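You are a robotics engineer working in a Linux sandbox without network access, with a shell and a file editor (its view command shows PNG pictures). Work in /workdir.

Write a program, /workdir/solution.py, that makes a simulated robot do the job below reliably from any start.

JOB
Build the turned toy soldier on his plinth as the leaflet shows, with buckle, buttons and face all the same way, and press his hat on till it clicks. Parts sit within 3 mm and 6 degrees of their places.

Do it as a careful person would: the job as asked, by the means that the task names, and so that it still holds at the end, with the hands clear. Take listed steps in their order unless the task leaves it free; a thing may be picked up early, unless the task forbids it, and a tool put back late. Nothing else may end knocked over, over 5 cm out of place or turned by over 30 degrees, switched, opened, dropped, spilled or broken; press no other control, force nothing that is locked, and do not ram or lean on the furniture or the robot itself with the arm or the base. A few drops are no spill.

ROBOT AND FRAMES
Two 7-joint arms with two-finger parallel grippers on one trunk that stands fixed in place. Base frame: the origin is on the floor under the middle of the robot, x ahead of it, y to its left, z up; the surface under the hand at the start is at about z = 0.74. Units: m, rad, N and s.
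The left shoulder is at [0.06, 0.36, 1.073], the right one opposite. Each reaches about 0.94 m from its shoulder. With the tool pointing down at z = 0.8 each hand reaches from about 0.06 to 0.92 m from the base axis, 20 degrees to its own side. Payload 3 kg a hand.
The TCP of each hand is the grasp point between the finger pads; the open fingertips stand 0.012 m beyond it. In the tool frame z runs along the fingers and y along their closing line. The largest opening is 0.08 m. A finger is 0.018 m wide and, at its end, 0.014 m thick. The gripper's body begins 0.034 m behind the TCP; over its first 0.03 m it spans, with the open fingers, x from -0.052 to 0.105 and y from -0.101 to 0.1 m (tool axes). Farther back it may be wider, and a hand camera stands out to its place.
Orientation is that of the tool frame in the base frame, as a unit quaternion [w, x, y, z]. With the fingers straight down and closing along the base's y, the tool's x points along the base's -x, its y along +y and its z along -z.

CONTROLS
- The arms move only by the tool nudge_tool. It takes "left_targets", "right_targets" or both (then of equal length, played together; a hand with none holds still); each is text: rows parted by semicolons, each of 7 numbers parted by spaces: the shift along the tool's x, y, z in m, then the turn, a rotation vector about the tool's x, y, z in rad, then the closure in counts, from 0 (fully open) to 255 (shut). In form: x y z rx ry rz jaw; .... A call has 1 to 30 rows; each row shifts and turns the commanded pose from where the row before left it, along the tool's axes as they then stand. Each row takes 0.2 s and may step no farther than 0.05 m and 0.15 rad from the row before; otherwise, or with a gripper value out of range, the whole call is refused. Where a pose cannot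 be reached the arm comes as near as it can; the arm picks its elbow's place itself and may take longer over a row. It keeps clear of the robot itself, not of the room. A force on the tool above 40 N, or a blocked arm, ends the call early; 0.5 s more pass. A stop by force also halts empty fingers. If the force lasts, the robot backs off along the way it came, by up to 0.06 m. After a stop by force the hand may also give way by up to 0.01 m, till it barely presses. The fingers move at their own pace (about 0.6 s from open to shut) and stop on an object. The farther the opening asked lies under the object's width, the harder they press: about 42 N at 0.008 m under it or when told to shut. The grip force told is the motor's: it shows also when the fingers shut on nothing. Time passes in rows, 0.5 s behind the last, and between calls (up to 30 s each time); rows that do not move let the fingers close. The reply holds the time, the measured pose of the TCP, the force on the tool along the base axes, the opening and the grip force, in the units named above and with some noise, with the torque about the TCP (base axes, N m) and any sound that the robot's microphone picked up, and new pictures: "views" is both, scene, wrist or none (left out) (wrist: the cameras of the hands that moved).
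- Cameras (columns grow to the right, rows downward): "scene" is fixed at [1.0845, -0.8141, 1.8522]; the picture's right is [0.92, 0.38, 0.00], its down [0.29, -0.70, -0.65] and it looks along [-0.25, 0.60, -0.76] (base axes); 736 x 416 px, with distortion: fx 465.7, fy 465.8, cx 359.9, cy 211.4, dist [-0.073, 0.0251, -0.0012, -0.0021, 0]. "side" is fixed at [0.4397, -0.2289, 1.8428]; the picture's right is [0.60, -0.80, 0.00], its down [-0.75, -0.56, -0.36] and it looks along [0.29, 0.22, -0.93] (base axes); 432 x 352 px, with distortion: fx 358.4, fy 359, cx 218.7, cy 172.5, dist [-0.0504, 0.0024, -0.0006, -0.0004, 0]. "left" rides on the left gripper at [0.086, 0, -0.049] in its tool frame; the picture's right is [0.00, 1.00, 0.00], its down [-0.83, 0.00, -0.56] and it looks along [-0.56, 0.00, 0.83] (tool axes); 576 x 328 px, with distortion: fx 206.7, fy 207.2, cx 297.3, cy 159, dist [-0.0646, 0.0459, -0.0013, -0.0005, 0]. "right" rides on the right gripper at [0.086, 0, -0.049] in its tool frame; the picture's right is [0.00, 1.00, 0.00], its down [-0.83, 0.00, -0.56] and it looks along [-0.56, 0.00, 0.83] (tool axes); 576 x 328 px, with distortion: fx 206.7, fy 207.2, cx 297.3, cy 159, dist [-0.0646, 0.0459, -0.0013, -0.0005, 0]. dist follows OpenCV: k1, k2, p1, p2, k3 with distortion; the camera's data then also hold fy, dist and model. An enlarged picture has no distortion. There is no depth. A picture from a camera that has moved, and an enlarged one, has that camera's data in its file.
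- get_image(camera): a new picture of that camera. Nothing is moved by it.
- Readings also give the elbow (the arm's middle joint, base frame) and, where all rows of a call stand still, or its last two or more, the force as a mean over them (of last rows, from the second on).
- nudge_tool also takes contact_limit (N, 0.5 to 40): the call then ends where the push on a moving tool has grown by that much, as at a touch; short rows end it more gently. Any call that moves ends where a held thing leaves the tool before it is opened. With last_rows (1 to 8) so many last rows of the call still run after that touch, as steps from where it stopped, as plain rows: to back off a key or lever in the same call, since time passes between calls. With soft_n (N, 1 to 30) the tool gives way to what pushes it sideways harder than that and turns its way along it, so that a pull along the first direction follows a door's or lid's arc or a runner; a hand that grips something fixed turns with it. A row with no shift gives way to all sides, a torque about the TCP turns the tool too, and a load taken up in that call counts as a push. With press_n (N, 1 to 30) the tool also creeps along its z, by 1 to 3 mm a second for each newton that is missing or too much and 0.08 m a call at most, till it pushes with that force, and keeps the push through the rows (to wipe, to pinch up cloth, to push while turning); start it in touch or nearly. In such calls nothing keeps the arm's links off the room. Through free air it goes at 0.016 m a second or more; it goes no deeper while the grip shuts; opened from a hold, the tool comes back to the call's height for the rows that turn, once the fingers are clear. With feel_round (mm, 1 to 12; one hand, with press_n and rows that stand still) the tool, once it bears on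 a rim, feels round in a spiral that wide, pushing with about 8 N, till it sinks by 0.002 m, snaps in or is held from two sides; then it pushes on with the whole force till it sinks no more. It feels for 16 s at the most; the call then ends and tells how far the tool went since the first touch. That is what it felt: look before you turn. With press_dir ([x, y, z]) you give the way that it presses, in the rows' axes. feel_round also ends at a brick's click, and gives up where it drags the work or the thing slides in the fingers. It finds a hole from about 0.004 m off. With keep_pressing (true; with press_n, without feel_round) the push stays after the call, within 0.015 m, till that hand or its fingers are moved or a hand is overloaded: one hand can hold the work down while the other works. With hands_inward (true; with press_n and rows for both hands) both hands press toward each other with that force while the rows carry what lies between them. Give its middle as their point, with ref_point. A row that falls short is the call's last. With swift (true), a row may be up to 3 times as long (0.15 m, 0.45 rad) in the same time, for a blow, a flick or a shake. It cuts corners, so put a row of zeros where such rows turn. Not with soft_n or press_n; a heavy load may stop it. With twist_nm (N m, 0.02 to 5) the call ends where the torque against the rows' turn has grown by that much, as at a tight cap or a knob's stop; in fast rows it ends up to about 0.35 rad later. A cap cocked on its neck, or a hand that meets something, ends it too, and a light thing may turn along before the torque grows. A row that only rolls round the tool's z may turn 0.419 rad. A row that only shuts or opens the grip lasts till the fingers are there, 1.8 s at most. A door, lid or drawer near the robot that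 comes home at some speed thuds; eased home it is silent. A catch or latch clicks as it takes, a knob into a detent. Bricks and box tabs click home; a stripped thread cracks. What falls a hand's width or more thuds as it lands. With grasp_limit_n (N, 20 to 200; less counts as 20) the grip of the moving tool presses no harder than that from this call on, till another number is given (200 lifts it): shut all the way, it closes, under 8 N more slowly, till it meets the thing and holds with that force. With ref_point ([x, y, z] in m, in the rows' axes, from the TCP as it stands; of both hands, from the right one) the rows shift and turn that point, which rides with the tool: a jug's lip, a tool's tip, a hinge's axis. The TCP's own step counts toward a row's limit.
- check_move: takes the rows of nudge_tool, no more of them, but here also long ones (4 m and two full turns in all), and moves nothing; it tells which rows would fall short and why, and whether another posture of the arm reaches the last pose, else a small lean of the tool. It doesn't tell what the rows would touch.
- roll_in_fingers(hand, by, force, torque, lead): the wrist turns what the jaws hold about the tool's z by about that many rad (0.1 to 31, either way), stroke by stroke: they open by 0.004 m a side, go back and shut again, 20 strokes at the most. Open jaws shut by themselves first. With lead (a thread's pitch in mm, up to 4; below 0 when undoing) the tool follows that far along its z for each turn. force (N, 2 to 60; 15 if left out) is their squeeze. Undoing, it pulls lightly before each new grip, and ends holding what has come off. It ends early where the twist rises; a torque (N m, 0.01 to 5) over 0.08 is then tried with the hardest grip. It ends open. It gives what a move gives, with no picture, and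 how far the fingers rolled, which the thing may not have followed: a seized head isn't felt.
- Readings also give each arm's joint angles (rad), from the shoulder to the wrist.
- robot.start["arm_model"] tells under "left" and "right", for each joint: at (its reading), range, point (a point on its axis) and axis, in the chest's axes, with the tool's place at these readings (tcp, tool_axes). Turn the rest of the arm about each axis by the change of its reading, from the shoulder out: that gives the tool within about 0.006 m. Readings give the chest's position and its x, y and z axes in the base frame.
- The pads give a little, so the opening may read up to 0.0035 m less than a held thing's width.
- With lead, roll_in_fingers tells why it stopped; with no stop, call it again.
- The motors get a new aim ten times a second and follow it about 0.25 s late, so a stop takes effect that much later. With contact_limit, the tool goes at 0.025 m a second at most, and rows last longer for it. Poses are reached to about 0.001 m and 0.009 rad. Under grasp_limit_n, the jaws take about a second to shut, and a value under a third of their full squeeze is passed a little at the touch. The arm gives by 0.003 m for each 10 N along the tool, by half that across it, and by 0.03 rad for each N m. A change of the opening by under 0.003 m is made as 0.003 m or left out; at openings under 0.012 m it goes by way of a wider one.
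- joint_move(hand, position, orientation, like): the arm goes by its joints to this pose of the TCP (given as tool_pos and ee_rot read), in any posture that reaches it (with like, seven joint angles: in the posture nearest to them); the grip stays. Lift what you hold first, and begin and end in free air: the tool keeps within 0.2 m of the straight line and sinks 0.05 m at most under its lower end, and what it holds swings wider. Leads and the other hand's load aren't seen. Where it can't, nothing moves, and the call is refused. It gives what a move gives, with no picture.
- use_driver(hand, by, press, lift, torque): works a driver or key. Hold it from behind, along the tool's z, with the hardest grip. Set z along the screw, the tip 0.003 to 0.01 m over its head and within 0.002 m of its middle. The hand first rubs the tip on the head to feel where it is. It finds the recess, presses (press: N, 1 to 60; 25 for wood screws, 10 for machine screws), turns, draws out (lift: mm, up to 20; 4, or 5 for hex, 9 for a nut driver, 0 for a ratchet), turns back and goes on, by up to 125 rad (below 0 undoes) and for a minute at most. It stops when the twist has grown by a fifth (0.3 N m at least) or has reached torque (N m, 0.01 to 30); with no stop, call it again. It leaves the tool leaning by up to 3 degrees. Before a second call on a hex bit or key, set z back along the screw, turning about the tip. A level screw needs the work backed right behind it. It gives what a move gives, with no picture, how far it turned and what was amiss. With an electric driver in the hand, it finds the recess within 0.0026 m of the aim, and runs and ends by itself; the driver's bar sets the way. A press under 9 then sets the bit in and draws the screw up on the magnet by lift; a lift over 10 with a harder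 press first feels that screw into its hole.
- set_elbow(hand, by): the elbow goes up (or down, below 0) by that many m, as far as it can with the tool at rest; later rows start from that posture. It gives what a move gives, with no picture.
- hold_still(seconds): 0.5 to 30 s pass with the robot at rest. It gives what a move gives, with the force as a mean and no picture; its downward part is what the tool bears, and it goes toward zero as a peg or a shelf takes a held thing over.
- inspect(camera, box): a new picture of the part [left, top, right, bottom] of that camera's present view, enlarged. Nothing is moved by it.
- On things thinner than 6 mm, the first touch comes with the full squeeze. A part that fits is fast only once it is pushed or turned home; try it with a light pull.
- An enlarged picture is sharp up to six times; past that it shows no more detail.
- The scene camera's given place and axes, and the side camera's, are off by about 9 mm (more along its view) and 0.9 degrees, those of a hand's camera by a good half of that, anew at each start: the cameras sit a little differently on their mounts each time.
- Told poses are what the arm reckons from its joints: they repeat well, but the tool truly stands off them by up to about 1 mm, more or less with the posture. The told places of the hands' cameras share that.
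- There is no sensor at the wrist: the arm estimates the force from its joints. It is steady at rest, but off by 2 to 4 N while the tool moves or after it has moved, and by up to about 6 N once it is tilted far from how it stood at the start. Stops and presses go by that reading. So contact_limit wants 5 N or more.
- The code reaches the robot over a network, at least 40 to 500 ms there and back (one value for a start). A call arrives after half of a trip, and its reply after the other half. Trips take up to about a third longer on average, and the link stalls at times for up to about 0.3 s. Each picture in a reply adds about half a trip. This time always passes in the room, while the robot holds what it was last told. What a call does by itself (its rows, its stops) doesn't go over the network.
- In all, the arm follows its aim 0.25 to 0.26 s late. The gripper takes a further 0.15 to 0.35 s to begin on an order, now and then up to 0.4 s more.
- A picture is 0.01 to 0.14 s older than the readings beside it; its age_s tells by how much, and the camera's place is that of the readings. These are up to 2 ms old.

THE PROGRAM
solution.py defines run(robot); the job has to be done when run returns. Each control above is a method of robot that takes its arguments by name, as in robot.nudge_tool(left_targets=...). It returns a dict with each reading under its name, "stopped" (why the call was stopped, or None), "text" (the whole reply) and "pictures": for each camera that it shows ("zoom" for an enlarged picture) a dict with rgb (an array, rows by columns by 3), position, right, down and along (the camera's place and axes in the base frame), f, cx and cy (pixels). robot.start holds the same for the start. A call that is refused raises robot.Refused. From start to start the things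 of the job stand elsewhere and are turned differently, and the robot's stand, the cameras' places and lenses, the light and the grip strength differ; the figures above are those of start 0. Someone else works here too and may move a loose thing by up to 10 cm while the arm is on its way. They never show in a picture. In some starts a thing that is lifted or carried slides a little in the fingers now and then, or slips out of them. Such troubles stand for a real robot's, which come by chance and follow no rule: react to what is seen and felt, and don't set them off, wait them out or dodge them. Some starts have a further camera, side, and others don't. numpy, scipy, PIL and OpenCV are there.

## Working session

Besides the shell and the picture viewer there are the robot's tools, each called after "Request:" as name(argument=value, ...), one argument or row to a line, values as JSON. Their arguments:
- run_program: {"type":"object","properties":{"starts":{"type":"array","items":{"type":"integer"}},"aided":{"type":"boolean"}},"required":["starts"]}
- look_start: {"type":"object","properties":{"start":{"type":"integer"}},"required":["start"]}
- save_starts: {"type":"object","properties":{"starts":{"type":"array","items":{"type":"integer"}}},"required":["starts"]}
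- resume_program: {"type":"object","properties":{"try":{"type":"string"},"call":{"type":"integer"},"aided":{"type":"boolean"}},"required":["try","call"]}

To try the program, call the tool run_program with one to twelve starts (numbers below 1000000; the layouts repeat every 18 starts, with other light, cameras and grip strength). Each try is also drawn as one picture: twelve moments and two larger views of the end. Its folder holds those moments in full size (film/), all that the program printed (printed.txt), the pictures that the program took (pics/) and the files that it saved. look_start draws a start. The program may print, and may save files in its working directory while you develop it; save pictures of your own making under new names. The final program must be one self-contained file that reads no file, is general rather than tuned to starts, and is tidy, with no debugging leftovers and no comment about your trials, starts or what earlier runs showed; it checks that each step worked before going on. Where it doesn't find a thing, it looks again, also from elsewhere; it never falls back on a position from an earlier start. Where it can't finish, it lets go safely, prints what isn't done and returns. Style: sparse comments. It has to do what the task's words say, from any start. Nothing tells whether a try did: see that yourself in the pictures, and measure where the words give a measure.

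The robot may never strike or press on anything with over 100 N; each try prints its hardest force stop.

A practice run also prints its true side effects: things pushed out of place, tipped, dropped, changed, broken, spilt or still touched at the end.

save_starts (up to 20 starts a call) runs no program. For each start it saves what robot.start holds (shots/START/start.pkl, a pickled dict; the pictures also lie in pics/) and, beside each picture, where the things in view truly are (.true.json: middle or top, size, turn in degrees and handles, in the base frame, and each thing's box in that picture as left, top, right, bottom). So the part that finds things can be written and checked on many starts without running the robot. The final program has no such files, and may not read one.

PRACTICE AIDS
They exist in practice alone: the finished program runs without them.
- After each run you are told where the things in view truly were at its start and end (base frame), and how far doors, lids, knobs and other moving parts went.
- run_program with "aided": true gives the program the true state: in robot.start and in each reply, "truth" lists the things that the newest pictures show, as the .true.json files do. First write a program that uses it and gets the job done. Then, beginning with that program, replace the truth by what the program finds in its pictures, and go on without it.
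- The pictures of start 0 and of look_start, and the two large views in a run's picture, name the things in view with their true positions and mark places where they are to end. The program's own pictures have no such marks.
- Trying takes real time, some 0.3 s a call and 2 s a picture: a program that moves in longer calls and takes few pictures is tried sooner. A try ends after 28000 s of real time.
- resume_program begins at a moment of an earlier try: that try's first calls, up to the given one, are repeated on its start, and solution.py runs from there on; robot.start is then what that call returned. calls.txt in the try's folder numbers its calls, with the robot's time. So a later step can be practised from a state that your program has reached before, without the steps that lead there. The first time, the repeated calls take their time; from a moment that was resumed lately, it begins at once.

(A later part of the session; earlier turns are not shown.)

```bash
cd /workdir; cat src/h_job.py
```

```text
# ---------------------------------------------------------------- the job

def measure(thing, views, doubt, slack=0.2 * MM, axes=np.eye(3), first=2.0):
    """Fits the thing's outline closely; gives its pose and the share of the outline that was found."""
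    reaches = np.array([first, 1.2, 0.8, 0.5, 0.4]) * MM
    return fit([thing.shape] * len(views), thing.T, views, doubt, reaches, slack, axes)


def nudged(thing, views, extent, axes=np.eye(3), step=0.001):
    """The thing, shifted to where its outline agrees best with the views."""
    shifts = lattice(extent, step) @ axes.T
    score = likeness(thing.shape, thing.T, views, 0.8 * step, shifts, 120 if thing.kind in KINDS else 400)
    return Thing(thing.kind, shifted(thing.T, shifts[(score - 5 * np.linalg.norm(shifts, axis=1)).argmax()]), shape=thing.shape)


def in_sight(thing, view):
    return len(outline(view, thing.shape, thing.T, 200)[0]) > 30


def measure_held(held, view, usual):
    """Measures a load; where less than the usual share is found, tries how it may have slid or turned in the fingers."""
    axes, pivot = view.tool[:3, :3], view.tool[:3, 3]
    T, share = measure(held, [view], [0.0004, 0.0003, 0.0004, 0.015, 0.012, 0.015], 0.02 * MM, axes, 1.5)
    start, needed = held.T, share + 0.06
    for _ in range(3 if share < 0.9 * usual else 0):
        for turn in TURNS_IN_HAND:
            guess = nudged(Thing(held.kind, turned_about(start, pivot, rot(axes @ turn))), [view], (0.01, 0, 0.01), axes)
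            other, more = measure(guess, [view], [0.003, 0.0004, 0.003, 0.03, 0.1, 0.03], 0.02 * MM, axes)
            if more > needed:
                T, share, needed = other, more, more + 0.02
        if T is start or share > min(0.6, 0.9 * usual):
            break
        start = T
    start, needed = T, share + 0.05
    for spin in (4, -4, 9, -9, 14, -14) if KINDS[held.kind].fold and share < 0.85 else ():
        guess = Thing(held.kind, start @ pose(R=rot_z(spin * DEG)))
        other, more = measure(guess, [view], [0.001, 0.0003, 0.001, 0.03, 0.03, 0.06], 0.02 * MM, axes, 1.5)
        if more > needed:
            T, share, needed = other, more, more
    return T, share


def measure_spin(thing, views):
    """How far a built part has turned about its own axis, and the share of its outline that was found."""
    guesses = [Thing(thing.kind, thing.T @ pose(R=rot_z(spin * DEG))) for spin in range(-20, 21, 4)]
    T, share = max((measure(g, views, [0.001] * 3 + [0.01, 0.01, 0.06], first=1.5) for g in guesses), key=lambda fit: fit[1])
    return heading((inv(thing.T) @ T)[:3, 0]), share


def seat_error(thing, seat):
    """How far the part is from its seat: sideways, in height, and in its turn."""
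    off = inv(seat) @ thing.T
    turn = np.arccos(np.clip(abs(off[2, 2]), 0, 1))
    if KINDS[thing.kind].fold:
        turn = min(np.linalg.norm(rotvec((inv(T) @ thing.T)[:3, :3])) for T in spins(thing.kind, seat))
    shift = apply(off, thing.shape.middle) - thing.shape.middle
    return np.hypot(*shift[:2]), shift[2], turn


class Job:
    def __init__(self, robot):
        self.room, self.tried = Room(), []
        self.hands = [Hand(robot, name, self.room) for name in ("left", "right")]
        self.done, self.surveys, self.presses, self.looks = 0, 0, 0, 0
        self.clicked, self.facing = False, False

    def use(self, hand):
        for other in self.hands:
            if other is not hand:
                other.park()

    def stack(self):
        return [t for t in self.room.things if t.built]

    def built(self, kind):
        return next(t for t in self.stack() if t.kind == kind)

    def loose(self):
        return [t for t in self.room.things if t.kind in KINDS and not t.built]

    def seat(self, step):
        T = self.built(step.guide).T @ pose(np.array(step.seat) * MM)
        if step.kind == "head":  # the play of the pegs lets the shoulders stand a little askew to the buckle
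            T[:3, :3] = squared(T[:3, :3] + self.built("belt").T[:3, :3])
        return T

    def nearest_hand(self, thing):
        return min(self.hands, key=lambda hand: np.linalg.norm(hand.chain.shoulder - thing.middle))

    def builder(self, hand):
        """This hand if the plinth lies within its easy reach, else the nearer one."""
        plinth = self.built("plinth")
        return hand if np.linalg.norm((hand.chain.shoulder - plinth.middle)[:2]) < 0.78 else self.nearest_hand(plinth)

    # ---- looking over the table

    def prepare(self):
        for hand, other in zip(self.hands, self.hands[::-1]):
            hand.park()
            other.partner = arm_balls(hand.chain, hand.q[None])[0][0]
        for hand in self.hands:
            self.use(hand)
            self.calibrate(hand)

    def calibrate(self, hand):
        """Finds how the camera sits on the hand, from its view of the fingers."""
        hand.travel(hand.viewpoint(np.array([0.55, 0.2 * hand.side, 1.05]), 0.0, 0.0, 0.05))
        views, widths = [], []
        for width, sides in ((0.016, (0,)), (WIDEST, SIDES)):
            hand.open_to(width)
            for side in sides:
                views.append(hand.snap(apply(hand.tcp, [0, side * (width / 2 + 0.012), -0.003]), 0.026))
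                widths.append(hand.width)
        hand.mount, share = true_mount(views, widths)
        if share < 0.5:
            raise Trouble(f"the {hand.name} camera does not show the fingers well")

    def scan(self):
        """Enlarged and whole pictures of the table, each time from other places."""
        x, z, lean, aside = STATIONS[self.surveys % len(STATIONS)]
        self.surveys += 1
        tiles, wides = [], []
        for hand in sorted(self.hands, key=lambda h: h.parked):
            self.use(hand)
            hand.open_to(WIDEST)
            for y, columns in ((0.11 + aside, (0,)), (0.33, SIDES)):
                hand.travel(hand.viewpoint(np.array([x, y * hand.side, z]), 0.0, 0.0, lean * DEG))
                if not self.stack():
                    wides.append(hand.picture(skip=self.room.things))
                    hand.wood = wides[-1].wood = table_tint(wides[-1]) if hand.wood is None else hand.wood
                for column, top in itertools.product(columns, (4, 108)):
                    left = hand.lens["cx"] + 95 * column - 112
                    tiles.append(hand.picture([left, top, left + 224, top + 127], self.room.things))
        return tiles, wides

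    def survey(self):
        """Finds the table, the leaflet and the boards; gives the views to look for the parts in."""
        room, (tiles, wides) = self.room, self.scan()
        if wides:
            room.top = find_top(wides)
            room.wall, room.brink = room.top[:, 1].max() - 0.012, room.top[:, 1].min() - 0.1
            room.things = [refitted(find_leaflet(wides), tiles)]
        boards = [refitted(t, tiles) for t in room.things + find_boards(wides or tiles) if t.kind in FLAT]
        best = {t.kind: t for t in sorted(boards, key=lambda t: t.score)}
        room.things = [t for t in room.things if t.kind not in FLAT] + list(best.values())
        for view in tiles:
            view.blockers += room.blockers(self.stack() + self.loose())
        return tiles

    def find_plinth(self, views):
        room, stack = self.room, self.stack()
        if stack and still_there(as_one(stack), views):
            return
        room.things = [t for t in room.things if not t.built]
        missing = ["plinth"]
        find_parts(views, room, missing)
        found = None if missing else room.things.pop()
        room.things += stack
        if found is None:
            raise Trouble("the plinth is not to be seen")
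        place = np.r_[found.T[:2, 3], TABLE]
        if not stack:
            yaw = heading(found.T[:3, 0]) + np.pi * (found.T[0, 1] < 0)
            room.things.append(Thing("plinth", pose(place, rot_z(yaw)), built=True, berth=0.0))
            return
        whole, near = as_one(stack), views_of(place + 0.05 * UP, 0.03, views)
        turns = [pose(place, rot_z(yaw * DEG)) @ pose(-stack[0].T[:3, 3]) for yaw in range(-180, 180, 10)]
        shifts = lattice((0.004,) * 3, 0.002)
        scores = [likeness(whole.shape, T, near, 1.5 * MM, shifts, 500).max() + 0.01 * T[0, 0] for T in turns]
        self.shift_stack(turns[np.argmax(scores)])

    def take_stock(self, views):
        """Forgets the parts that are no longer where they were, and looks for all that are missing."""
        wanted = [step.kind for step in STEPS[self.done:]]
        for thing in self.loose():
            if thing.kind in wanted and (thing.T[2, 3] > TABLE + 0.03 or still_there(thing, views)):
                wanted.remove(thing.kind)
            else:
                self.room.things.remove(thing)
        find_parts(views, self.room, wanted, fallen=self.surveys > 1)
        if self.surveys > 1 and wanted:
            find_parts(views, self.room, wanted, anyhow=True)

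    def shift_stack(self, change):
        for thing in self.stack():
            thing.T = change @ thing.T

    def locate_stack(self, views, shown, extent, extra=(), least=0.35):
        """Moves the built parts, as one piece, to where the views have those shown; tells whether they were found."""
        whole = nudged(as_one(self.stack() + list(extra), shown), views, extent)
        change, share = measure(whole, views, [0.003, 0.003, 0.001, 0.002, 0.002, 0.04], 0.1 * MM)
        if share > least:
            self.shift_stack(change)
        return share > least

    # ---- taking a part

    def study(self, hand, thing):
        """Looks closely at a loose part, and at those beside it, from several sides."""
        self.use(hand)
        hand.open_to(WIDEST)
        views, wides = [], []
        racks = [t for t in self.room.things if t.kind == "head board" and RACK.distance(apply(inv(t.T), thing.middle)) < 0.06]
        others = {t: [] for t in self.loose() if t is not thing and t.berth > 0.001
                  and np.linalg.norm(t.middle - thing.middle) < t.shape.size + thing.shape.size + 0.025}
        for front in (False, False, True)[:3 if KINDS[thing.kind].fold == 1 else 2]:
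            views.append(hand.look_at(thing, views, front=front))
            found = pin_down(thing, views)
            if found.score < 0.25:
                self.room.things.remove(thing)
                raise Trouble(f"the {thing.kind} is not where it was")
            thing.T, thing.score, thing.berth = found.T, found.score, 0.001
            for other, seen in others.items():
                seen.append(hand.snap(other.middle, other.shape.size + 0.012, [other]))
            wides += [hand.snap(thing.middle, 0.08, racks) for _ in racks]
        for board in racks:
            found = refitted(board, wides)
            board.T = found.T if found.score > 0.45 else board.T
        for other, seen in others.items():
            found = pin_down(other, seen)
            if found.score > 0.4:
                other.T, other.berth = found.T, 0.001
        for t in (thing, *others):
            sunk = self.room.gap(apply(t.T, t.shape.edges[:, :3]), [u for u in self.room.things if u.kind not in FLAT]).min()
            t.T = shifted(t.T, -sunk * UP * (abs(sunk) < 0.003))

    def grasp(self, thing, plan):
        hand = plan.hand
        self.use(hand)
        self.tried = [thing.T @ plan.take, plan.end @ plan.grip]
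        hand.opening = plan.opening
        hand.open_to(plan.opening)
        hand.travel(backed(thing.T @ plan.take, 0.05), plan.postures[0])
        views = []
        for close in (False, True):
            if close:
                self.close_in(hand, thing.T @ plan.take)
            view = hand.snap(thing.middle, thing.shape.size + 0.006, [thing])
            if in_sight(thing, view):
                views.append(view)
                T, share = measure(thing, views, [0.001] * 3 + [0.01] * 3, 0.1 * MM)
                if share < 0.4:
                    T, share = measure(nudged(thing, views, (0.004, 0.004, 0)), views, [0.001] * 3 + [0.02] * 3, 0.1 * MM)
                if min(share, measure(Thing(thing.kind, T), [view], [0.0005] * 3 + [0.005] * 3)[1]) < 0.4:
                    raise Trouble(f"the {thing.kind} has moved")
                thing.T = T
        lying = inv(hand.tcp) @ thing.T @ plan.take @ inv(plan.grip)
        hand.open_to(0.0, grasp_limit_n=SQUEEZE)
        if not -0.005 < hand.width - plan.grips.width < 0.003 + (plan.opening - plan.grips.opening):
            raise Trouble(f"the fingers missed the {thing.kind}")
        self.room.things.remove(thing)
        hand.load = Thing(thing.kind, inv(plan.grip) if plan.rough else centred(lying, plan.grip), score=0.0)
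        hand.held, hand.opening, hand.snapped = hand.width, plan.grips.opening, False

    def close_in(self, hand, goal):
        """The last stretch toward a part, with a light touch."""
        hand.move(backed(goal, 0.02), step=0.005, contact_limit=9)
        hand.home_in(backed(goal, 0.02))
        stopped = hand.glide(shifted(backed(goal, 0.006), hand.aim[:3, 3] - hand.tcp[:3, 3]), step=0.003, contact_limit=7)
        if not stopped:
            stopped = hand.glide(shifted(hand.aim, goal[:3, 3] - hand.tcp[:3, 3]), step=0.0012, contact_limit=7)
        if stopped and np.linalg.norm(goal[:3, 3] - hand.tcp[:3, 3]) > 0.003:
            raise Trouble(stopped)
        if stopped:
            hand.move(shifted(hand.aim, 0.0005 * UP))

    def lift(self, hand):
        hand.move(shifted(hand.aim, 0.008 * UP), step=0.002)
        hand.move(shifted(hand.aim, 0.022 * UP), step=0.008)

    def check_hold(self, hand):
        """Measures how the load sits in the fingers, which may have changed."""
        load = hand.load
        view = hand.snap(apply(hand.tcp, load.middle), load.shape.size + 0.006, [load])
        held = Thing(load.kind, view.tool @ load.T)
        if hand.width < 0.6 * hand.held:
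            raise Trouble(f"the {load.kind} is no longer between the fingers")
        if in_sight(held, view):
            T, share = measure_held(held, view, load.score or 1.0)
            if share < 0.35:
                raise Trouble(f"the {load.kind} does not sit in the fingers as it should")
            load.T, load.score = inv(view.tool) @ T, max(share, load.score)

    # ---- setting a part down

    def let_go(self, hand):
        thing = Thing(hand.load.kind, hand.tcp @ hand.load.T, berth=0.001)
        hand.load = None
        hand.open_to(hand.opening)
        self.room.things.append(thing)
        hand.back_off()
        return thing

    def set_down(self, plan):
        hand, end = plan.hand, plan.end @ plan.grip
        hand.travel(shifted(end, 0.03 * UP), plan.postures[1])
        if hand.glide(shifted(end, 0.012 * UP), step=0.004, contact_limit=8) or hand.glide(end, step=0.0015, contact_limit=6):
            hand.move(shifted(hand.aim, 0.0005 * UP))
        self.let_go(hand).berth = 0.004

    def shift(self, thing):
        """Moves a part that cannot be built in as it lies, or else one that is in the way of it."""
        beside = sorted(self.loose(), key=lambda t: np.linalg.norm(t.middle - thing.middle))
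        leaflet = next(t for t in self.room.things if t.kind == "leaflet")
        for part in [t for t in beside if np.linalg.norm(t.middle - thing.middle) < 0.12]:
            hand = self.nearest_hand(part)
            if part is not thing:
                self.study(hand, part)
            plan = plan_shift(hand, part, self.builder(hand))
            if not plan and leaflet.shape.distance(apply(inv(leaflet.T), part.middle)) < 0.1:
                leaflet.berth = 0.002
                plan = plan_shift(hand, part, self.builder(hand))
            if plan:
                self.grasp(part, plan)
                self.lift(hand)
                return self.set_down(plan)
        raise Trouble(f"no way to take the {thing.kind}")

    # ---- building a part in

    def over_seat(self, plan, step, height):
        """The tool's pose that has the load so high over its seat."""
        seat = self.seat(step)
        end = min(spins(step.kind, seat, 360), key=lambda T: np.linalg.norm(T[:3, :3] - plan.end[:3, :3]))
        return shifted(end, height * UP) @ inv(plan.hand.load.T)

    def height(self, plan, step):
        return (plan.hand.tcp - self.over_seat(plan, step, 0.0))[2, 3]

    def lower(self, plan, step, height, stride, force):
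        """Lowers the load to that height over its seat; tells whether it met something on the way."""
        hand = plan.hand
        goal = shifted(hand.aim, (height - self.height(plan, step)) * UP)
        stopped = hand.glide(goal, step=stride, contact_limit=force)
        return bool(stopped)

    def keep_to(self, plan, step):
        """The plan, or a new one if the load has slid in the fingers."""
        hand = plan.hand
        self.check_hold(hand)
        slide = plan.grip @ hand.load.T
        if np.linalg.norm(slide[:3, 3]) > 0.003 or np.linalg.norm(rotvec(slide[:3, :3])) > 4 * DEG:
            plan = plan_onward(hand, partial(seatings, step, self.seat(step)), step.depth * MM + 0.015)
        if plan is None:
            raise Trouble(f"the {step.kind} has slid in the fingers")
        return plan

    def locate_guide(self, hand, step, above):
        """Measures the part that guides the load, from places near the tool's pose above it."""
        mouth, views = self.seat(step)[:3, 3] + step.depth * MM * UP, []
        for tool in side_views(hand, above, mouth):
            hand.move(*[shifted(above, 0.03 * UP)] * len(views), tool)
            views.append(hand.snap(mouth - 0.012 * UP, 0.04, self.stack()))
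        if not (self.locate_stack(views, self.stack(), (0.01, 0.01, 0.002), least=0.27)
                and self.locate_stack(views, [self.built(step.guide)], (0, 0, 0))):
            raise Trouble("the plinth is not where it was")

    def start_on(self, plan, step, aim):
        """Tries to start the load on its pegs or in its hole, aiming by so much along and across the fingers."""
        hand, depth = plan.hand, step.depth * MM
        aside = rot_z(heading(hand.tcp[:3, 1]) - np.pi / 2)[:, :2] @ aim
        hand.home_in(shifted(self.over_seat(plan, step, depth + 0.002), aside), hand.load.T[:3, 3])
        for _ in range(4):
            before = self.height(plan, step)
            self.lower(plan, step, depth - 0.006, 0.001, 6)
            if self.height(plan, step) < depth - 0.004 or self.height(plan, step) > before - 0.0007:
                break
        return self.height(plan, step) < depth - 0.004

    def push_home(self, plan, step):
        """Lowers the load to its seat; tells whether it truly went along."""
        hand, drop = plan.hand, max(plan.end[2, 3] - self.seat(step)[2, 3], 0.0008)
        for _ in range(3):
            if self.height(plan, step) < drop + 0.0008 or not self.lower(plan, step, drop, 0.002, 8):
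                break
        self.check_hold(hand)
        _, high, turn = seat_error(Thing(step.kind, hand.tcp @ hand.load.T), self.seat(step))
        return high < step.depth * MM - 0.004 and turn < 15 * DEG

    def press(self, plan, step):
        hand = plan.hand
        for force in (16, 26, 36):
            if not hand.snapped:
                self.lower(plan, step, -0.013, 0.001, force)
        self.presses, self.clicked = self.presses + 1, self.clicked or hand.snapped
        hand.move(shifted(hand.tcp, 0.0003 * UP), step=0.002)

    def build_in(self, plan, step):
        """Brings the load over its place, measures both, and lowers it in; gives the plan that it kept to."""
        hand, depth = plan.hand, step.depth * MM
        plan = self.keep_to(plan, step)
        for aim in AIMS:
            hand.travel(self.over_seat(plan, step, depth + 0.016), plan.postures[1])
            self.locate_guide(hand, step, self.over_seat(plan, step, depth + 0.016))
            hand.move(*(self.over_seat(plan, step, depth + h) for h in (0.016, 0.008)), step=0.012)
            plan, before = self.keep_to(plan, step), plan
            above = self.over_seat(plan, step, depth + 0.008)
            if np.linalg.norm(rotvec((inv(hand.tcp) @ above)[:3, :3])) < 12 * DEG:
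                if plan is not before:
                    hand.move(above, step=0.003)
                if self.start_on(plan, step, aim) and self.push_home(plan, step):
                    return plan
                hand.move(shifted(hand.aim, max(depth + 0.016 - self.height(plan, step), 0.014) * UP), step=0.004)
                plan = self.keep_to(plan, step)
        raise Trouble(f"the {step.kind} does not go in")

    def check_seat(self, hand, step, thing):
        """Looks whether the part sits in its place and counts it as built if so; forgets it if it is not there."""
        self.use(hand)
        hand.open_to(WIDEST)
        views, below, located = [], [], False
        for extent in ((0.001, 0.001, 0.006), (0.008, 0.008, step.depth * MM / 2 + 0.004)):
            thing.T = self.seat(step)
            views.append(hand.look_at(thing, views, (45, 58), KINDS[step.kind].fold == 1, self.stack()))
            below.append(hand.snap(thing.T[:3, 3] - 0.02 * UP, 0.06, self.stack() + [thing]))
            located = self.locate_stack(views + below, self.stack(), (0.006, 0.006, 0), [thing])
            seen = [view.behind(self.stack()) for view in views]
            guess = Thing(step.kind, shifted(self.seat(step), (extent[2] - 0.004) * UP))
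            thing.T, share = measure(nudged(guess, seen, extent), seen, [extent[0], extent[0], 0.003, 0.02, 0.02, 0.1])
            aside, high, turn = seat_error(thing, self.seat(step))
            pressed = step.kind != "hat" or self.clicked or self.presses > 2
            if located and pressed and share > 0.4 and aside < 0.0025 and abs(high) < 0.0018 and turn < 4 * DEG:
                spin = heading((inv(self.seat(step)) @ thing.T)[:3, 0]) * (KINDS[step.kind].fold > 0)
                thing.T, thing.built, thing.berth = self.seat(step) @ pose(R=rot_z(spin)), True, 0.0
                self.done += 1
                return
        if not located:
            raise Trouble("the plinth is not where it was")
        if share < 0.45:
            mouth = self.seat(step)[:3, 3] + step.depth * MM * UP
            askew = search(step.kind, mouth, seen, ANY_TILT, mouth[2] - TABLE - np.array([0, 0.006, 0.012, 0.02]))
            thing.T = askew.T
            if askew.score < 0.4:
                self.room.things.remove(thing)

    # ---- turning the face to the front

    def face_error(self, hand):
        """How far the face is turned from buckle and buttons."""
        belt, chest, head = (self.built(kind) for kind in ("belt", "chest", "head"))
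        self.use(hand)
        hand.open_to(WIDEST)
        face = hand.look_at(head, [], (58, 70), True, self.stack())
        body = hand.snap(apply(chest.T, (0, -0.015, 0.01)), 0.035, self.stack())
        if not self.locate_stack([face, body], self.stack(), (0.006, 0.006, 0)):
            raise Trouble("the plinth is not where it was")
        for part, view in ((belt, body), (chest, body), (head, face)):
            spin, share = measure_spin(part, [view.behind(t for t in self.stack() if t is not part)])
            if share < 0.4:
                raise Trouble(f"the {part.kind} does not show well")
            part.T = part.T @ pose(R=rot_z(spin))
        return wrap(heading(head.T[:3, 0]) - heading(belt.T[:3, 0] + chest.T[:3, 0]))

    def turn_hat(self, hand, angle):
        hat = self.built("hat")
        plan = plan_move(hand, hat, side_grips("hat"), partial(seatings, STEPS[-2], hat.T), 0.01)
        if plan is None:
            raise Trouble("no way to take the hat")
        self.grasp(hat, plan)
        self.shift_stack(pose(hat.T[:3, 3] - self.seat(STEPS[-2])[:3, 3]))
        hat.T, hand.load = self.seat(STEPS[-2]), None
        self.room.things.append(hat)
        hand.move(turned_about(hand.aim, hat.middle, rot_z(angle)))
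        hand.open_to(hand.opening)
        hand.back_off()

    def face_front(self):
        """The head turns freely on its peg, and may have done so under the hat."""
        hand = self.nearest_hand(self.built("plinth"))
        while self.looks < 4 and not self.facing:
            self.looks += 1
            error = self.face_error(hand)
            self.facing = abs(error) < (2 + 0.5 * self.looks) * DEG
            if not self.facing:
                self.turn_hat(hand, -error)

    # ---- the steps

    def do_step(self, step):
        if step.kind == "plume":
            self.face_front()
        seat = self.seat(step)
        parts = [t for t in self.loose() if t.kind == step.kind]
        if not parts:
            raise Trouble(f"no {step.kind} is to be seen")
        thing = min(parts, key=lambda t: np.linalg.norm(t.middle - seat[:3, 3]))
        hand = self.nearest_hand(thing)
        builder = self.builder(hand)
        aside, high, turn = seat_error(thing, seat)
        started = aside < 0.003 and high < step.depth * MM - 0.002 and turn < 10 * DEG
        if not started:
            self.study(hand, thing)
        plan = plan_step(hand, thing, step, seat)
        if builder is not hand and (plan is None or plan.cost > 2):
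            plan = min(filter(None, (plan, plan_step(builder, thing, step, seat))), key=lambda p: p.cost, default=None)
        if plan is None:
            return self.shift(thing)
        self.grasp(thing, plan)
        hand = plan.hand
        if started:
            held = hand.tcp @ hand.load.T
            plan.end = shifted(min(spins(step.kind, seat, 360), key=lambda T: np.linalg.norm(T - held)), MM * UP)
            hand.move(self.over_seat(plan, step, high + 0.0005), step=0.002)
            self.push_home(plan, step)
        else:
            self.lift(hand)
            plan = self.build_in(plan, step)
        if step.kind == "hat":
            self.press(plan, step)
        self.check_seat(hand, step, self.let_go(hand))

    def free_hands(self):
        for hand in self.hands:
            if not hand.parked:
                hand.withdraw()
            if hand.load:
                    self.check_hold(hand)
                self.set_down(plan_unload(hand, self.builder(hand)))

    def regain(self):
        """After a mishap: frees the hands and finds out anew where everything is."""
        self.free_hands()
        if not self.stack():
            self.prepare()
        views, step = self.survey(), STEPS[self.done]
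        self.find_plinth(views)
        offered = [t for t in self.loose() if t.kind == step.kind and t.T[2, 3] > TABLE + 0.015
                   and np.linalg.norm((t.middle - self.seat(step)[:3, 3])[:2]) < 0.012]
        self.room.things = [t for t in self.room.things if t not in offered]
        self.take_stock(views)
        if offered or sum(t.kind == step.kind for t in self.loose()) < sum(s.kind == step.kind for s in STEPS[self.done:]):
            self.room.things.append(Thing(step.kind, self.seat(step)))
            self.check_seat(self.nearest_hand(self.built("plinth")), step, self.room.things[-1])

    def build(self):
        unsure, tries = True, 0
        while self.done < len(STEPS) and tries < MOST_TRIES:
            done, self.tried = self.done, []
            try:
                if unsure:
                    self.regain()
                unsure = False
                if self.done == done:
                    self.do_step(STEPS[done])
            except Exception as trouble:
                print(f"Looking again: {trouble}")
                unsure = True
            tries, self.room.mishaps = (tries + 1, self.room.mishaps + self.tried) if self.done == done else (0, [])

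    def leave(self):
        for _ in range(3):
                self.free_hands()
                for hand in self.hands:
                    hand.park()
                return
        print("The hands could not be taken clear.")


def run(robot):
    job = Job(robot)
    job.build()
    job.leave()
    if job.presses and not job.clicked:
        print("The hat did not click.")
    if job.looks and not job.facing:
        print("The face may not look the way of buckle and buttons.")
    if job.done < len(STEPS):
        print("Not built in:", ", ".join(step.kind for step in STEPS[job.done:]))
```

```bash
cd /workdir; grep -n "belt\|slipped\|regain\|chest" runs/044_start5036/log.txt | cut -c1-240 | head -120
```

```text
1:   0.0 regain
17:      chest 0.67 [868.2 188.1 772.1] tilt 1 
22:      belt 0.78 [698.6 264.3 752.3] tilt 1 
215: 406.1 do_step belt
216: 406.1 study belt
217: 410.7   pin 65 belt [77] 0.74 [698.3 264.1 753.1] tilt 0.1 yaw 32.9
218: 418.8   pin 66 belt [77, 78] 0.79 [698.1 264.1 753.1] tilt 0.1 yaw 32.9
219: 427.6   pin 67 belt [77, 78, 79] 0.80 [698.  264.  752.9] tilt 0.1 yaw 32.9
220: 427.6 PLAN left belt cost 0.70 rough False w 49 open 59 toolz [-0.0, -0.0, -1.0] -> [-0.0, -0.0, -1.0] end [699.9   0.1 840.2]
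221: 427.6 grasp belt
223: 437.8   measure 68 belt [80] 0.80 d [ 0.1 -0.2 -0.3] r [0.2 0.  0. ]
224: 437.8   measure 69 belt [80] 0.80 d [ 0.  0. -0.] r [0. 0. 0.]
229: 444.9   measure 70 belt [80, 81] 0.79 d [-0.1 -0.1  0. ] r [0.1 0.1 0. ]
230: 444.9   measure 71 belt [81] 0.78 d [-0.1 -0.1  0. ] r [-0.  0.  0.]
232: 449.5 build_in belt
233: 450.6   held 72 belt [82] 0.80 d [-0.5  0.  -0.6] r [-0.2  0.4  0.2]
237: 457.1 TROUBLE the part has slipped out of the fingers
238: 457.1 regain
248:      chest 0.67 [868.2 188.1 772.1] tilt 1 
258:      belt 0.80 [758.4  88.  744.8] tilt 0
259: 478.9 do_step belt
260: 478.9 study belt
261: 498.5   pin 73 belt [95] 0.72 [757.7  88.  743.7] tilt 0.0 yaw -139.6
263: 508.1   pin 74 belt [95, 96] 0.74 [757.8  88.  743.9] tilt 0.1 yaw -139.6
264: 514.8   pin 75 belt [95, 96, 97] 0.73 [757.8  88.  743.8] tilt 0.2 yaw -139.7
265: 514.8 PLAN left belt cost 0.92 rough False w 49 open 59 toolz [0.06, -0.34, -0.94] -> [0.23, -0.25, -0.94] end [699.9   0.1 840.2]
266: 514.8 grasp belt
268: 523.3   measure 76 belt [98] 0.77 d [-0.1  0.  -0.6] r [-0.1  0.   0.1]
269: 523.3   measure 77 belt [98] 0.77 d [-0. -0. -0.] r [-0. -0.  0.]
274: 530.4   measure 78 belt [98, 99] 0.76 d [ 0.1  0.  -0.1] r [-0.  -0.1 -0. ]
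275: 530.4   measure 79 belt [99] 0.76 d [ 0.1  0.2 -0. ] r [ 0. -0.  0.]
277: 534.5 build_in belt
278: 535.6   held 80 belt [100] 0.80 d [ 0.3 -0.  -0.5] r [ 0.  -0.1  0.1]
280: 540.9 locate_guide belt
283: 550.7   held 83 belt [103] 0.82 d [ 0.1 -0.  -0.1] r [-0.   0.1  0.1]
284: 550.7 start_on belt
287: 554.1 push_home belt
289: 557.1   held 84 belt [104] 0.75 d [ 0.1  0.  -0. ] r [0.  0.  0.1]
290: 557.1   seat error belt 0.3 2.9 0.4
293: 561.4 check_seat belt belt
295: 566.5   measure 86 belt [105] 0.73 d [-0.1  0.1  0.2] r [ 0.1 -0.2 -0.2]
296: 566.5   seat error belt 0.2 0.2 0.3
297: 566.5 do_step chest
298: 566.5 study chest
300: 572.1   pin 87 chest [107] 0.68 [865.6 188.3 773.2] tilt 0.0 yaw -80.4
301: 582.7   pin 88 chest [107, 109] 0.70 [865.4 188.3 773.5] tilt 0.1 yaw -80.5
302: 598.6   pin 89 chest [107, 109, 111] 0.70 [865.3 188.5 773.4] tilt 0.1 yaw -80.4
304: 598.6 PLAN left chest cost 0.12 rough False w 52 open 62 toolz [0.31, 0.14, -0.94] -> [0.34, -0.02, -0.94] end [700.3   0.5 848.8]
305: 598.6 grasp chest
307: 615.4   measure 91 chest [113] 0.80 d [-0.1 -0.1 -0.3] r [-0.1  0.1 -0.1]
308: 615.4   measure 92 chest [113] 0.81 d [-0. -0. -0.] r [-0.  0. -0.]
313: 622.6   measure 93 chest [113, 114] 0.77 d [-0.2 -0.1  0.4] r [ 0.1 -0.2 -0.1]
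314: 622.6   measure 94 chest [114] 0.77 d [0.  0.  0.1] r [ 0.   0.1 -0. ]
316: 627.2 build_in chest
317: 628.2   held 95 chest [115] 0.71 d [-0.1  0.3 -0.1] r [0.4 0.  0.3]
319: 634.8 locate_guide chest
322: 645.3   held 98 chest [118] 0.79 d [0.1 0.  0. ] r [-0.1  0.1 -0.1]
323: 645.3 start_on chest
326: 649.3 push_home chest
328: 651.5   held 99 chest [119] 0.79 d [ 0.1  0.  -0.1] r [0.  0.  0.1]
329: 651.5   seat error chest 0.3 1.1 0.3
332: 656.3 check_seat chest chest
334: 659.5   measure 101 chest [120] 0.85 d [ 0.5 -0.  -0.3] r [0.1 0.1 0.3]
335: 659.5   seat error chest 0.5 -0.3 0.4
591:1179.1 TROUBLE the part has slipped out of the fingers
592:1179.1 regain
651:1287.0   spin 201 belt -0.5 share 0.80 yaw -108.3
652:1287.0   spin 202 chest -0.1 share 0.78 yaw -107.4
```

```bash
cd /workdir; cat src/b_const.py; cat src/c_vision.py
```

```text
# ---------------------------------------------------------------- the toy and its surroundings

# A part's frame has its origin in the middle of its underside; the soldier faces along -y.
SIDES = (1, -1)
BRAIDS = ((24.9, 7.9), (25.75, 17.5), (26.3, 27.3))
SHAPES = {
    "plinth": Shape([turned(BROWN, (54.8, 0), (54.9, 8.3), (52.6, 10.2), (50.5, 15.3), (45.7, 21.3))]
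                    + [peg(13.5 * s, 0, 4, 21.3, 93.8) for s in SIDES]),
    "boot": Shape([turned(BLACK, (11.3, 0), (12.1, 0.6), (12.1, 6.1), (10.4, 10.4), (11, 21.7, GOLD), (12.2, 22),
                          (12.2, 25.5), (11.5, 26.1, BLACK), (11.49, 26.11))], hole(0, 0, 26.1, 5.4)),
    "leg": Shape([turned(WHITE, (9.75, 0), (10.42, 0.6), (11.25, 10.2), (11.42, 17), (11.25, 23.8), (10.42, 33.4),
                         (9.75, 34))],
                 hole(0, 0, 34, 5.4)),
    "skirt": Shape([turned(GOLD, (27.9, 0), (27.95, 2.6, RED), (28, 7.8), (24.05, 17.7))]
                   + [peg(0, 12 * s, 3, 17.7, 38.7) for s in SIDES], hole(13.5, 0, 17.7, 4.4) + hole(-13.5, 0, 17.7, 4.4)),
    "belt": Shape([turned(BLACK, (23.5, 0), (24.35, 0.7), (24.45, 8.2), (23.65, 9)),
                   box((-7, -25.7, 0.7), (7, -23.4, 8.3), GOLD)], hole(0, 12, 9, 3.4) + hole(0, -12, 9, 3.4)),
    "chest": Shape([turned(RED, (23.4, 0), (24.5, 7.9), (25.7, 20), (26.1, 31.7), (25.6, 37.3), (22.7, 41.6))]
                   + [peg(12 * s, 0, 3, 41.6, 50.2) for s in SIDES]
                   + [turned(GOLD, (2.95, r - 1.5), (2.95, r + 0.2), (2, r + 1.6), (1, r + 2.1), at=(0, 0, z), sides=16,
                             turn=rot_z(22 * s * DEG) @ rot_x(np.pi / 2)) for s in SIDES for r, z in BRAIDS]
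                   + [turned(WHITE, (1.4, -8), (1.4, 8), at=(0, 0.85 - r, z), sides=16, turn=rot_y(np.pi / 2))
                      for r, z in BRAIDS]),
    "yoke": Shape([turned(BLUE, (13.9, 0), (14, 9), core=(34.7, 0)), peg(0, 0, 4, 9, 23, 1.2)],
                  [mark for s in SIDES for mark in hole(12 * s, 0, 9, 3.35) + hole(36.5 * s, 0, 9, 6.8)]),
    "arm": Shape([turned(WHITE, (6.35, 10.3), (6.35, 15.9, RED), (6.35, 59.7), sides=32),
                  turned(GOLD, (10.45, 59.7), (10.45, 68.1), (7.2, 72.2), sides=32), ball((0, 0, 5.8), 5.85, SKIN)]),
    "head": Shape([turned(GOLD, (16.9, 0), (17, 3.4, SKIN), (19, 6.9), (19.6, 18), (18.85, 33.4)), peg(0, 0, 4, 33.4, 49.4, 1.2),
                   turned(SKIN, (2.8, 18.5), (2.3, 22.3), (1.2, 23.6), at=(0, 0, 20.5), sides=16, turn=rot_x(np.pi / 2))],
                  [mark for s in SIDES for mark in (daub(6.4 * s, -18.5, 24.3, 2.7, WHITE),
                                                    daub(6.4 * s, -18.6, 24.3, 1.6, BLACK), daub(11 * s, -16.4, 18, 3, RED))]),
    "brim": Shape([turned(BLACK, (25.15, 0), (25.9, 0.8), (25.9, 3.9), (24.9, 4.9))], hole(0, 0, 4.9, 5.4)),
    "hat": Shape([turned(GOLD, (19.1, 0), (19.1, 5.6), (18.7, 5.95, BLUE), (21.2, 32.6), (20.4, 33.4))], hole(0, 0, 33.4, 4.2)),
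    "plume": Shape([turned(WHITE, (5.5, 14.5), (7.85, 20.6), (7.9, 28), (5.9, 34.3), (3.2, 37.2), (1.8, 38.5), sides=24),
                    turned(GOLD, (5.8, 11.4), (5.8, 14.5), sides=24), turned(DOWEL, (2.1, 0), (3, 0.6), (3, 11.4), sides=16)]),
    "body board": Shape([box((-129.7, -124.7, 0), (129.7, 124.7, 8.5), WOOD), box((-126, -121, 8.5), (126, 121, 9), MAT)]),
    "head board": Shape([box((-139.7, -134.7, 0), (139.7, 134.7, 8.5), WOOD), box((-136, -131, 8.5), (136, 131, 9), MAT),
                         box((79, -10, 9), (111, 110, 37), DOWEL), box((81, -89, 9), (109, -61, 21), DOWEL),
                         turned(DOWEL, (14.2, 9), (14.2, 16), at=(-75, -85, 0), sides=24)]),
    "leaflet": Shape([turned(WHITE, (0.01, -3), (0.01, 0), at=(84, 0, 124), core=(150, 212), sides=4, turn=rot_y(-56 * DEG))]),
}


@dataclass
class Kind:
    paint: int
    fold: int  # in how many turns about its axis it looks the same; 0 for all
    bands: list  # from and to which height the fingers may take it, and its width there; the first is for building
    steady: float = 0  # the tilt from which it surely falls back upright; all tilts are in degrees
    tilts: tuple = (0,)  # as it is laid out
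    fallen: tuple = ()


KINDS = {
    "plinth": Kind(BROWN, 2, []),
    "boot": Kind(BLACK, 0, [(19, 25.5, 24.4)], 30, (0, 90), (180,)),
    "leg": Kind(WHITE, 0, [(10, 24, 22.8)], 20, (0, 90)),
    "skirt": Kind(RED, 2, [(0.3, 7.8, 56)], 50, fallen=(114, 135)),
    "belt": Kind(BLACK, 1, [(0.7, 8.2, 48.9)], 60, fallen=(90,)),
    "chest": Kind(RED, 1, [(22, 37, 52.2)], 30, fallen=(86, 156)),
    "yoke": Kind(BLUE, 2, [(12.5, 21.8, 8)], 50, fallen=(90, 129)),
    "arm": Kind(RED, 0, [(59.7, 68.1, 20.9), (38, 50, 12.7), (26, 38, 12.7), (14, 26, 12.7), (4, 8, 11.7)],
                0, (85,), (180,)),
    "head": Kind(SKIN, 1, [(11, 28, 39.2)], 30, fallen=(89, 135)),
    "brim": Kind(BLACK, 0, [(0.8, 3.9, 51.8)], 60),
    "hat": Kind(BLUE, 0, [(26, 32.6, 42.4)], 30, fallen=(87, 180)),
    "plume": Kind(WHITE, 0, [(20.6, 28, 15.8)], 0, (0, 85)),
}
LOOKALIKES = (("plinth",), ("skirt", "chest"), ("yoke", "hat"), ("brim", "belt"), ("head",), ("arm",), ("boot",),
              ("leg", "plume"))


@dataclass
class Step:
    """A part, the part whose pegs or hole guide it, its seat on that part, and the way in to the seat (mm)."""
    kind: str
    guide: str
    seat: tuple
    depth: float


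STEPS = ([Step("boot", "plinth", (13.5 * s, 0, 21.3), 72.5) for s in SIDES]
         + [Step("leg", "plinth", (13.5 * s, 0, 47.4), 46.4) for s in SIDES]
         + [Step("skirt", "plinth", (0, 0, 81.4), 12.4), Step("belt", "skirt", (0, 0, 17.7), 21),
            Step("chest", "skirt", (0, 0, 27.1), 11.6), Step("yoke", "chest", (0, 0, 41.8), 8.4)]
         + [Step("arm", "yoke", (36.5 * s, 0, -50.7), 59.7) for s in SIDES]
         + [Step("head", "yoke", (0, 0, 9.6), 13.4), Step("brim", "head", (0, 0, 33.7), 15.7),
            Step("hat", "head", (0, 0, 39.3), 10.1), Step("plume", "hat", (0, 0, 22), 11.4)])

TABLE = 0.74
TABLE_FRONT = 0.5
WIDEST = 0.08
CLEARANCE = 0.0012
ELBOW_STRAIGHTEST = 0.45
DOWN = np.diag([-1.0, 1.0, -1.0])
CAMERA_PITCH = 0.598
MOUNT = pose((0.0859, 0, -0.049), rot_y(-CAMERA_PITCH) @ rot_z(np.pi / 2))
SQUEEZE = 35
MOST_TRIES = 14
ANY_TILT = range(0, 181, 20)
TURNS_IN_HAND = np.array([(0, 0, 0)] + [s * np.array(turn) for s in SIDES for turn in (
    (0, 6, 0), (0, 13, 0), (0, 22, 0), (5, 0, 0), (12, 0, 0), (0, 0, 5), (0, 0, 12))]) * DEG
AIMS = np.array([(0, 0), (0, 0), (1.2, 0), (-1.2, 0), (0, 1.2), (0, -1.2)]) * MM
STATIONS = ((0.58, 1.13, 27, 0.0), (0.65, 1.14, 19, 0.05), (0.52, 1.14, 34, -0.04))
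RACK = Shape(SHAPES["head board"].solids[2:4])
FLAT = ("body board", "head board")

# The straight edges of a finger that its camera sees, from the pad's face, in mm.
FINGER_EDGES = np.array([(8.63, 14.42, 7, 8.77, 14.44, -4.5), (8.72, 9.52, 7.5, 8.92, 9.45, -4.5),
                         (7.77, 13, 10.32, 7.28, 1, 10.44), (-8.43, 7, -6.08, -6.97, 1.3, -6.67),
                         (7.5, 8.08, -6.21, -7, 8.09, -6.23), (9.06, 16.08, -6.96, 10.42, 24.22, -21.09),
                         (10.4, 25.39, -23.44, 10.46, 25.38, -29.94)]) * MM

# For each paint, beside the table's wood: coolness, pinkness and log brightness, then their spreads.
PAINTS = np.array([(0, 0, 0, 0.04, 0.025, 0.4), (0.51, 0.03, -0.3, 0.04, 0.025, 0.35), (-0.65, 1.05, -0.5, 0.3, 0.25, 0.5),
                   (1.15, 0.28, -0.55, 0.3, 0.1, 0.5), (-0.55, -0.5, -0.15, 0.3, 0.22, 0.5), (0.42, 0.09, 0.35, 0.08, 0.035, 0.4),
                   (0.5, 0.14, -0.8, 0.06, 0.04, 0.55), (0.08, 0.1, 0.2, 0.09, 0.035, 0.45), (-0.04, 0, -0.2, 0.12, 0.06, 0.5),
                   (-0.02, 0.15, -0.6, 0.13, 0.04, 0.35)], np.float32)
# ---------------------------------------------------------------- pictures

class View:
    """An undistorted picture, its camera's pose, and the things known to stand in the way."""

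    def __init__(self, rgb, f, centre, camera, blockers=(), wood=None, tool=None):
        self.rgb, self.f, self.centre, self.camera = rgb, f, np.array(centre), camera
        self.blockers, self.wood, self.tool = list(blockers), wood, tool
        self.smooth = cv2.GaussianBlur(rgb.astype(np.float32), (0, 0), 0.7)
        self.fields = {}

    def behind(self, things):
        """The same view with these things in the way as well."""
        return View(self.rgb, self.f, self.centre, self.camera, self.blockers + [(t.shape, t.T) for t in things], self.wood)

    def project(self, points):
        p = (points - self.camera[:3, 3]) @ self.camera[:3, :3]
        return self.centre + self.f * p[..., :2] / np.maximum(p[..., 2:], 1e-3)

    def scale(self, point):
        """Pixels for each metre at the point."""
        return self.f / max((point - self.camera[:3, 3]) @ self.camera[:3, 2], 0.02)

    def slopes(self, points, normal):
        """How fast each point's image moves along its normal as the point moves."""
        p = (points - self.camera[:3, 3]) @ self.camera[:3, :3]
        return self.f / p[:, 2:] * np.c_[normal, -(normal * p[:, :2]).sum(1) / p[:, 2]] @ self.camera[:3, :3].T

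    def tints(self):
        r, g, b = np.moveaxis(np.log(cv2.GaussianBlur(self.smooth, (0, 0), 0.6) + 6), -1, 0)
        return np.dstack([b - r, r + b - 2 * g, (r + g + b) / 3])

    @cached_property
    def paints(self):
        """For each paint and pixel: how likely that paint is, beside the likeliest."""
        tints = self.tints() - self.wood
        odds = np.array([(1 + (((tints - p[:3]) / p[3:]) ** 2).sum(2) / 8) ** -5 / p[3:].prod() ** 0.7 for p in PAINTS])
        return np.sqrt(odds / odds.max(0)).astype(np.float16)

    def edge_field(self, tolerance):
        """For eight directions: how clear an edge lies within so many pixels."""
        if tolerance not in self.fields:
            dx, dy = (cv2.Sobel(self.smooth, -1, k, 1 - k) / 8 for k in (1, 0))
            angles = np.arange(8) * np.pi / 8
            strength = np.array([contrast(dx * np.cos(a) + dy * np.sin(a), self.smooth) for a in angles], np.float32)
            clear = strength ** 2 / (1 + strength ** 2) * (strength > 0.9 * strength.max(0))
            disc = cv2.getStructuringElement(cv2.MORPH_ELLIPSE, (2 * tolerance + 1,) * 2)
            field = np.array([cv2.GaussianBlur(cv2.dilate(c, disc), (0, 0), 0.5 * tolerance) for c in clear])
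            field[:, (0, -1)] = field[:, :, (0, -1)] = 0.3
            self.fields[tolerance] = field.astype(np.float16)
        return self.fields[tolerance]

    def inside(self, uv, margin=2):
        h, w = self.rgb.shape[:2]
        return (uv[..., 0] > margin) & (uv[..., 0] < w - 1 - margin) & (uv[..., 1] > margin) & (uv[..., 1] < h - 1 - margin)


def contrast(change, colour):
    """A change of colour, measured by the faintest that counts as an edge."""
    grey = change.mean(-1)
    return np.sqrt(grey ** 2 + 2 * ((change - grey[..., None]) ** 2).sum(-1)) / (0.03 * colour.mean(-1) + 1.5)


def sample(image, uv):
    uv = uv.astype(np.float32)
    return cv2.remap(image, uv[..., 0], uv[..., 1], cv2.INTER_LINEAR, borderMode=cv2.BORDER_REPLICATE)


def hidden(points, eye, shape, T, margin):
    """Which points the shape at T hides from the eye."""
    back = inv(T)
    points, eye = apply(back, points), apply(back, eye)
    way = unit(eye - points)
    along = ((shape.middle - points) * way).sum(1)
    room = (shape.size + 0.002) ** 2 - ((shape.middle - points) ** 2).sum(1) + along ** 2
    half = np.sqrt(np.maximum(room, 0))
    t, end = np.maximum(along - half, 0.8 * MM), np.minimum(along + half, np.linalg.norm(eye - points, axis=1))
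    live, out = np.flatnonzero((room > 0) & (t < end)), np.zeros(len(points), bool)
    for _ in range(40):
        if not len(live):
            break
        d = shape.distance(points[live] + way[live] * t[live, None])
        out[live[d < margin]] = True
        t[live] += np.maximum(0.8 * d, 0.3 * MM + 0.08 * np.minimum(t[live], 0.015))
        live = live[(d >= margin) & (t[live] < end[live])]
    return out


def visible(view, shape, T, points, margin=0.6 * MM):
    world, eye = apply(T, points), view.camera[:3, 3]
    keep = np.flatnonzero(view.inside(view.project(world)))
    for other, at, gap in [(shape, T, -0.12 * MM)] + [(s, at, margin) for s, at in view.blockers]:
        keep = keep[~hidden(world[keep], eye, other, at, gap)]
    return keep


def outline(view, shape, T, count=400):
    """Points on the edges that the view should show: place, direction and weight."""
    e = shape.edges
    to_eye = unit(apply(inv(T), view.camera[:3, 3]) - (e[:, :3] + e[:, 3:6]) / 2)
    a, b = (e[:, 6:9] * to_eye).sum(1), (e[:, 9:12] * to_eye).sum(1)
    weight = np.where(a * b < 0, 1.0, e[:, 12] * (a > 0))
    k = np.flatnonzero(weight)
    length = np.linalg.norm(np.cross(e[k, 3:6] - e[k, :3], to_eye[k]), axis=1)
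    total = np.cumsum(length)
    at = (np.arange(count) + 0.5) / count * total[-1]
    i = np.searchsorted(total, at)
    k, s = k[i], ((total[i] - at) / length[i])[:, None]
    points = e[k, :3] * s + e[k, 3:6] * (1 - s)
    keep = visible(view, shape, T, points)
    return points[keep], unit(e[k, 3:6] - e[k, :3])[keep], weight[k][keep]


def across(view, T, points, ways):
    world = apply(T, points)
    uv = view.project(world)
    t = unit(view.project(world + 1e-4 * ways @ T[:3, :3].T) - uv)
    return uv, np.c_[-t[:, 1], t[:, 0]]


def find_edges(view, uv, normal, reach):
    """The offset along each normal to the likeliest edge, and how clear that edge is."""
    step = 0.5 if reach < 6 else 1.0
    s = np.arange(-np.ceil(reach / step) - 2, np.ceil(reach / step) + 3) * step
    line = uv[:, None] + s[None, :, None] * normal[:, None]
    side = normal[:, None, ::-1] * [1.2, -1.2]
    colour = (sample(view.smooth, line - side) + sample(view.smooth, line) + sample(view.smooth, line + side)) / 3
    change = (colour[:, 2:] - colour[:, :-2]) / (2 * step)
    g = contrast(change, np.zeros(3))
    mid, strength = g[:, 1:-1], contrast(change[:, 1:-1], colour[:, 2:-2])
    clear = strength ** 2 / (1 + strength ** 2)
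    peak = (mid >= g[:, :-2]) & (mid > g[:, 2:])
    score = peak * clear * strength ** 0.25 * np.exp(-(s[2:-2] / reach) ** 2)
    rows, k = np.arange(len(uv)), score.argmax(1)
    lo, top, hi = g[rows, k], g[rows, k + 1], g[rows, k + 2]
    offset = s[k + 2] + step * np.clip((lo - hi) / (2 * np.minimum(lo - 2 * top + hi, -1e-6)), -1, 1)
    return offset, clear[rows, k] * peak[rows, k]


def pick_out(layers, layer, uv):
    u, v = np.moveaxis(np.round(uv).astype(int), -1, 0)
    return layers[layer, v.clip(0, layers.shape[1] - 1), u.clip(0, layers.shape[2] - 1)]


def edge_match(shapes, T, views, shifts, tolerance, count=90):
    """How well the outline agrees with the pictures' edges after each of the shifts."""
    found, wanted = np.zeros(len(shifts)), 1e-9
    for shape, view in zip(shapes, views):
        points, ways, weight = outline(view, shape, T, count)
        if len(points):
            normal = across(view, T, points, ways)[1]
            layer = np.round(np.arctan2(normal[:, 1], normal[:, 0]) * 8 / np.pi).astype(int) % 8
            field = view.edge_field(max(1, round(tolerance * view.scale(apply(T, shape.middle)))))
            found += pick_out(field, layer, view.project(apply(T, points) + shifts[:, None])) @ weight
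            wanted += weight.sum()
    return found / wanted


def paint_match(shape, T, views, shifts=np.zeros((1, 3)), count=70):
    """How well the paints agree with the pictures' colours; small patches count for more than their size."""
    found, wanted = np.zeros(len(shifts)), 1e-9
    spots, paint = shape.spots, shape.spots[:, 7].astype(int)
    for view in views:
        facing = (spots[:, 3:6] * unit(apply(inv(T), view.camera[:3, 3]) - spots[:, :3])).sum(1)
        area = spots[:, 6] * facing * (facing > 0.25)
        total = np.cumsum(area / (np.bincount(paint, area)[paint] + 2e-5) ** 0.4)
        k = np.searchsorted(total, (np.arange(count) + 0.5) / count * total[-1])
        k = k[visible(view, shape, T, spots[k, :3])]
        found += pick_out(view.paints, paint[k], view.project(apply(T, spots[k, :3]) + shifts[:, None])).sum(1, float)
        wanted += len(k)
    return found / wanted


def lattice(extent, step):
    axes = [np.arange(-(n := int(e / s + 0.5)), n + 1) * s for e, s in zip(extent, np.broadcast_to(step, 3))]
    return np.stack(np.meshgrid(*axes), -1).reshape(-1, 3)


def fit(shapes, T, views, doubt, reaches, slack=0.2 * MM, axes=np.eye(3), expected=None):
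    """Lays the outline on the edges in the views. Gives the pose and the share of the outline found.

    The doubt is that of the expected place and turn along the axes; each view may be off by the slack."""
    expected, middle = T if expected is None else expected, shapes[0].middle
    frame = np.kron(np.eye(2), axes)
    firmness = frame @ np.diag(np.asarray(doubt, float) ** -2) @ frame.T
    nudges, share = np.zeros((len(views), 3)), 0.0
    for reach in reaches:
        seen, found, wanted = [], 0.0, 1e-9
        for k, (shape, view) in enumerate(zip(shapes, views)):
            at, scale = shifted(T, nudges[k]), view.scale(apply(T, middle))
            points, ways, weight = outline(view, shape, at, 300 if len(shape.edges) < 3000 else 800)
            if len(points) > 10:
                uv, normal = across(view, at, points, ways)
                offset, clear = find_edges(view, uv, normal, max(reach * scale, 1.5))
                noise = np.hypot(0.4, 0.05 * MM * scale)
                seen.append((k, points, uv + offset[:, None] * normal, normal, 0.15 * weight * clear / noise ** 2,
                             max(reach * scale / 3, noise)))
                found += (weight * clear) @ (abs(offset) < max(1.0, 0.2 * MM * scale))
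                wanted += weight.sum()
        share = found / wanted
        for _ in range(4):
            pivot = apply(T, middle)
            H = np.eye(6 + nudges.size) / slack ** 2
            H[:6, :6] = firmness
            b = H @ np.r_[apply(expected, middle) - pivot, rotvec(expected[:3, :3] @ T[:3, :3].T), -nudges.ravel()]
            for k, points, target, normal, weight, spread_px in seen:
                world = apply(T, points)
                miss = ((target - views[k].project(world + nudges[k])) * normal).sum(1)
                g = views[k].slopes(world, normal)
                J, w = np.c_[g, np.cross(world - pivot, g), g], weight / (1 + (miss / spread_px) ** 2) ** 2
                rows = np.r_[:6, 6 + 3 * k:9 + 3 * k]
                H[np.ix_(rows, rows)] += J.T @ (J * w[:, None])
                b[rows] += J.T @ (w * miss)
            x = np.linalg.solve(H, b)
            T = pose(pivot + x[:3], rot(x[3:6])) @ pose(-pivot) @ T
            nudges += x[6:].reshape(-1, 3)
    return T, share


class FingerLines:
    middle, size = np.zeros(3), 0.0

    def __init__(self, width):
        ends = np.concatenate([(FINGER_EDGES + np.tile([0, width / 2, 0], 2)) * np.tile([1, s, 1], 2) for s in SIDES])
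        self.edges = np.c_[ends, np.tile([*-MOUNT[:3, 2], *-MOUNT[:3, 2], 1], (len(ends), 1))]

    def distance(self, points):
        return np.ones(len(points))


def true_mount(views, widths):
    """Where the camera truly sits on the hand, from views of the fingers at several openings."""
    views = [View(v.rgb, v.f, v.centre, np.eye(4)) for v in views]
    lines, told = [FingerLines(w) for w in widths], inv(MOUNT)
    shifts = lattice((0.015, 0.015, 0.028), (0.0013, 0.0013, 0.002))
    T = shifted(told, shifts[edge_match(lines, told, views, shifts, 0.8 * MM).argmax()])
    T, share = fit(lines, T, views, [0.02] * 3 + [0.015] * 3, np.array([2, 1.5, 1, 0.6, 0.4, 0.3, 0.3]) * MM, 0.02 * MM)
    return inv(T), share
```

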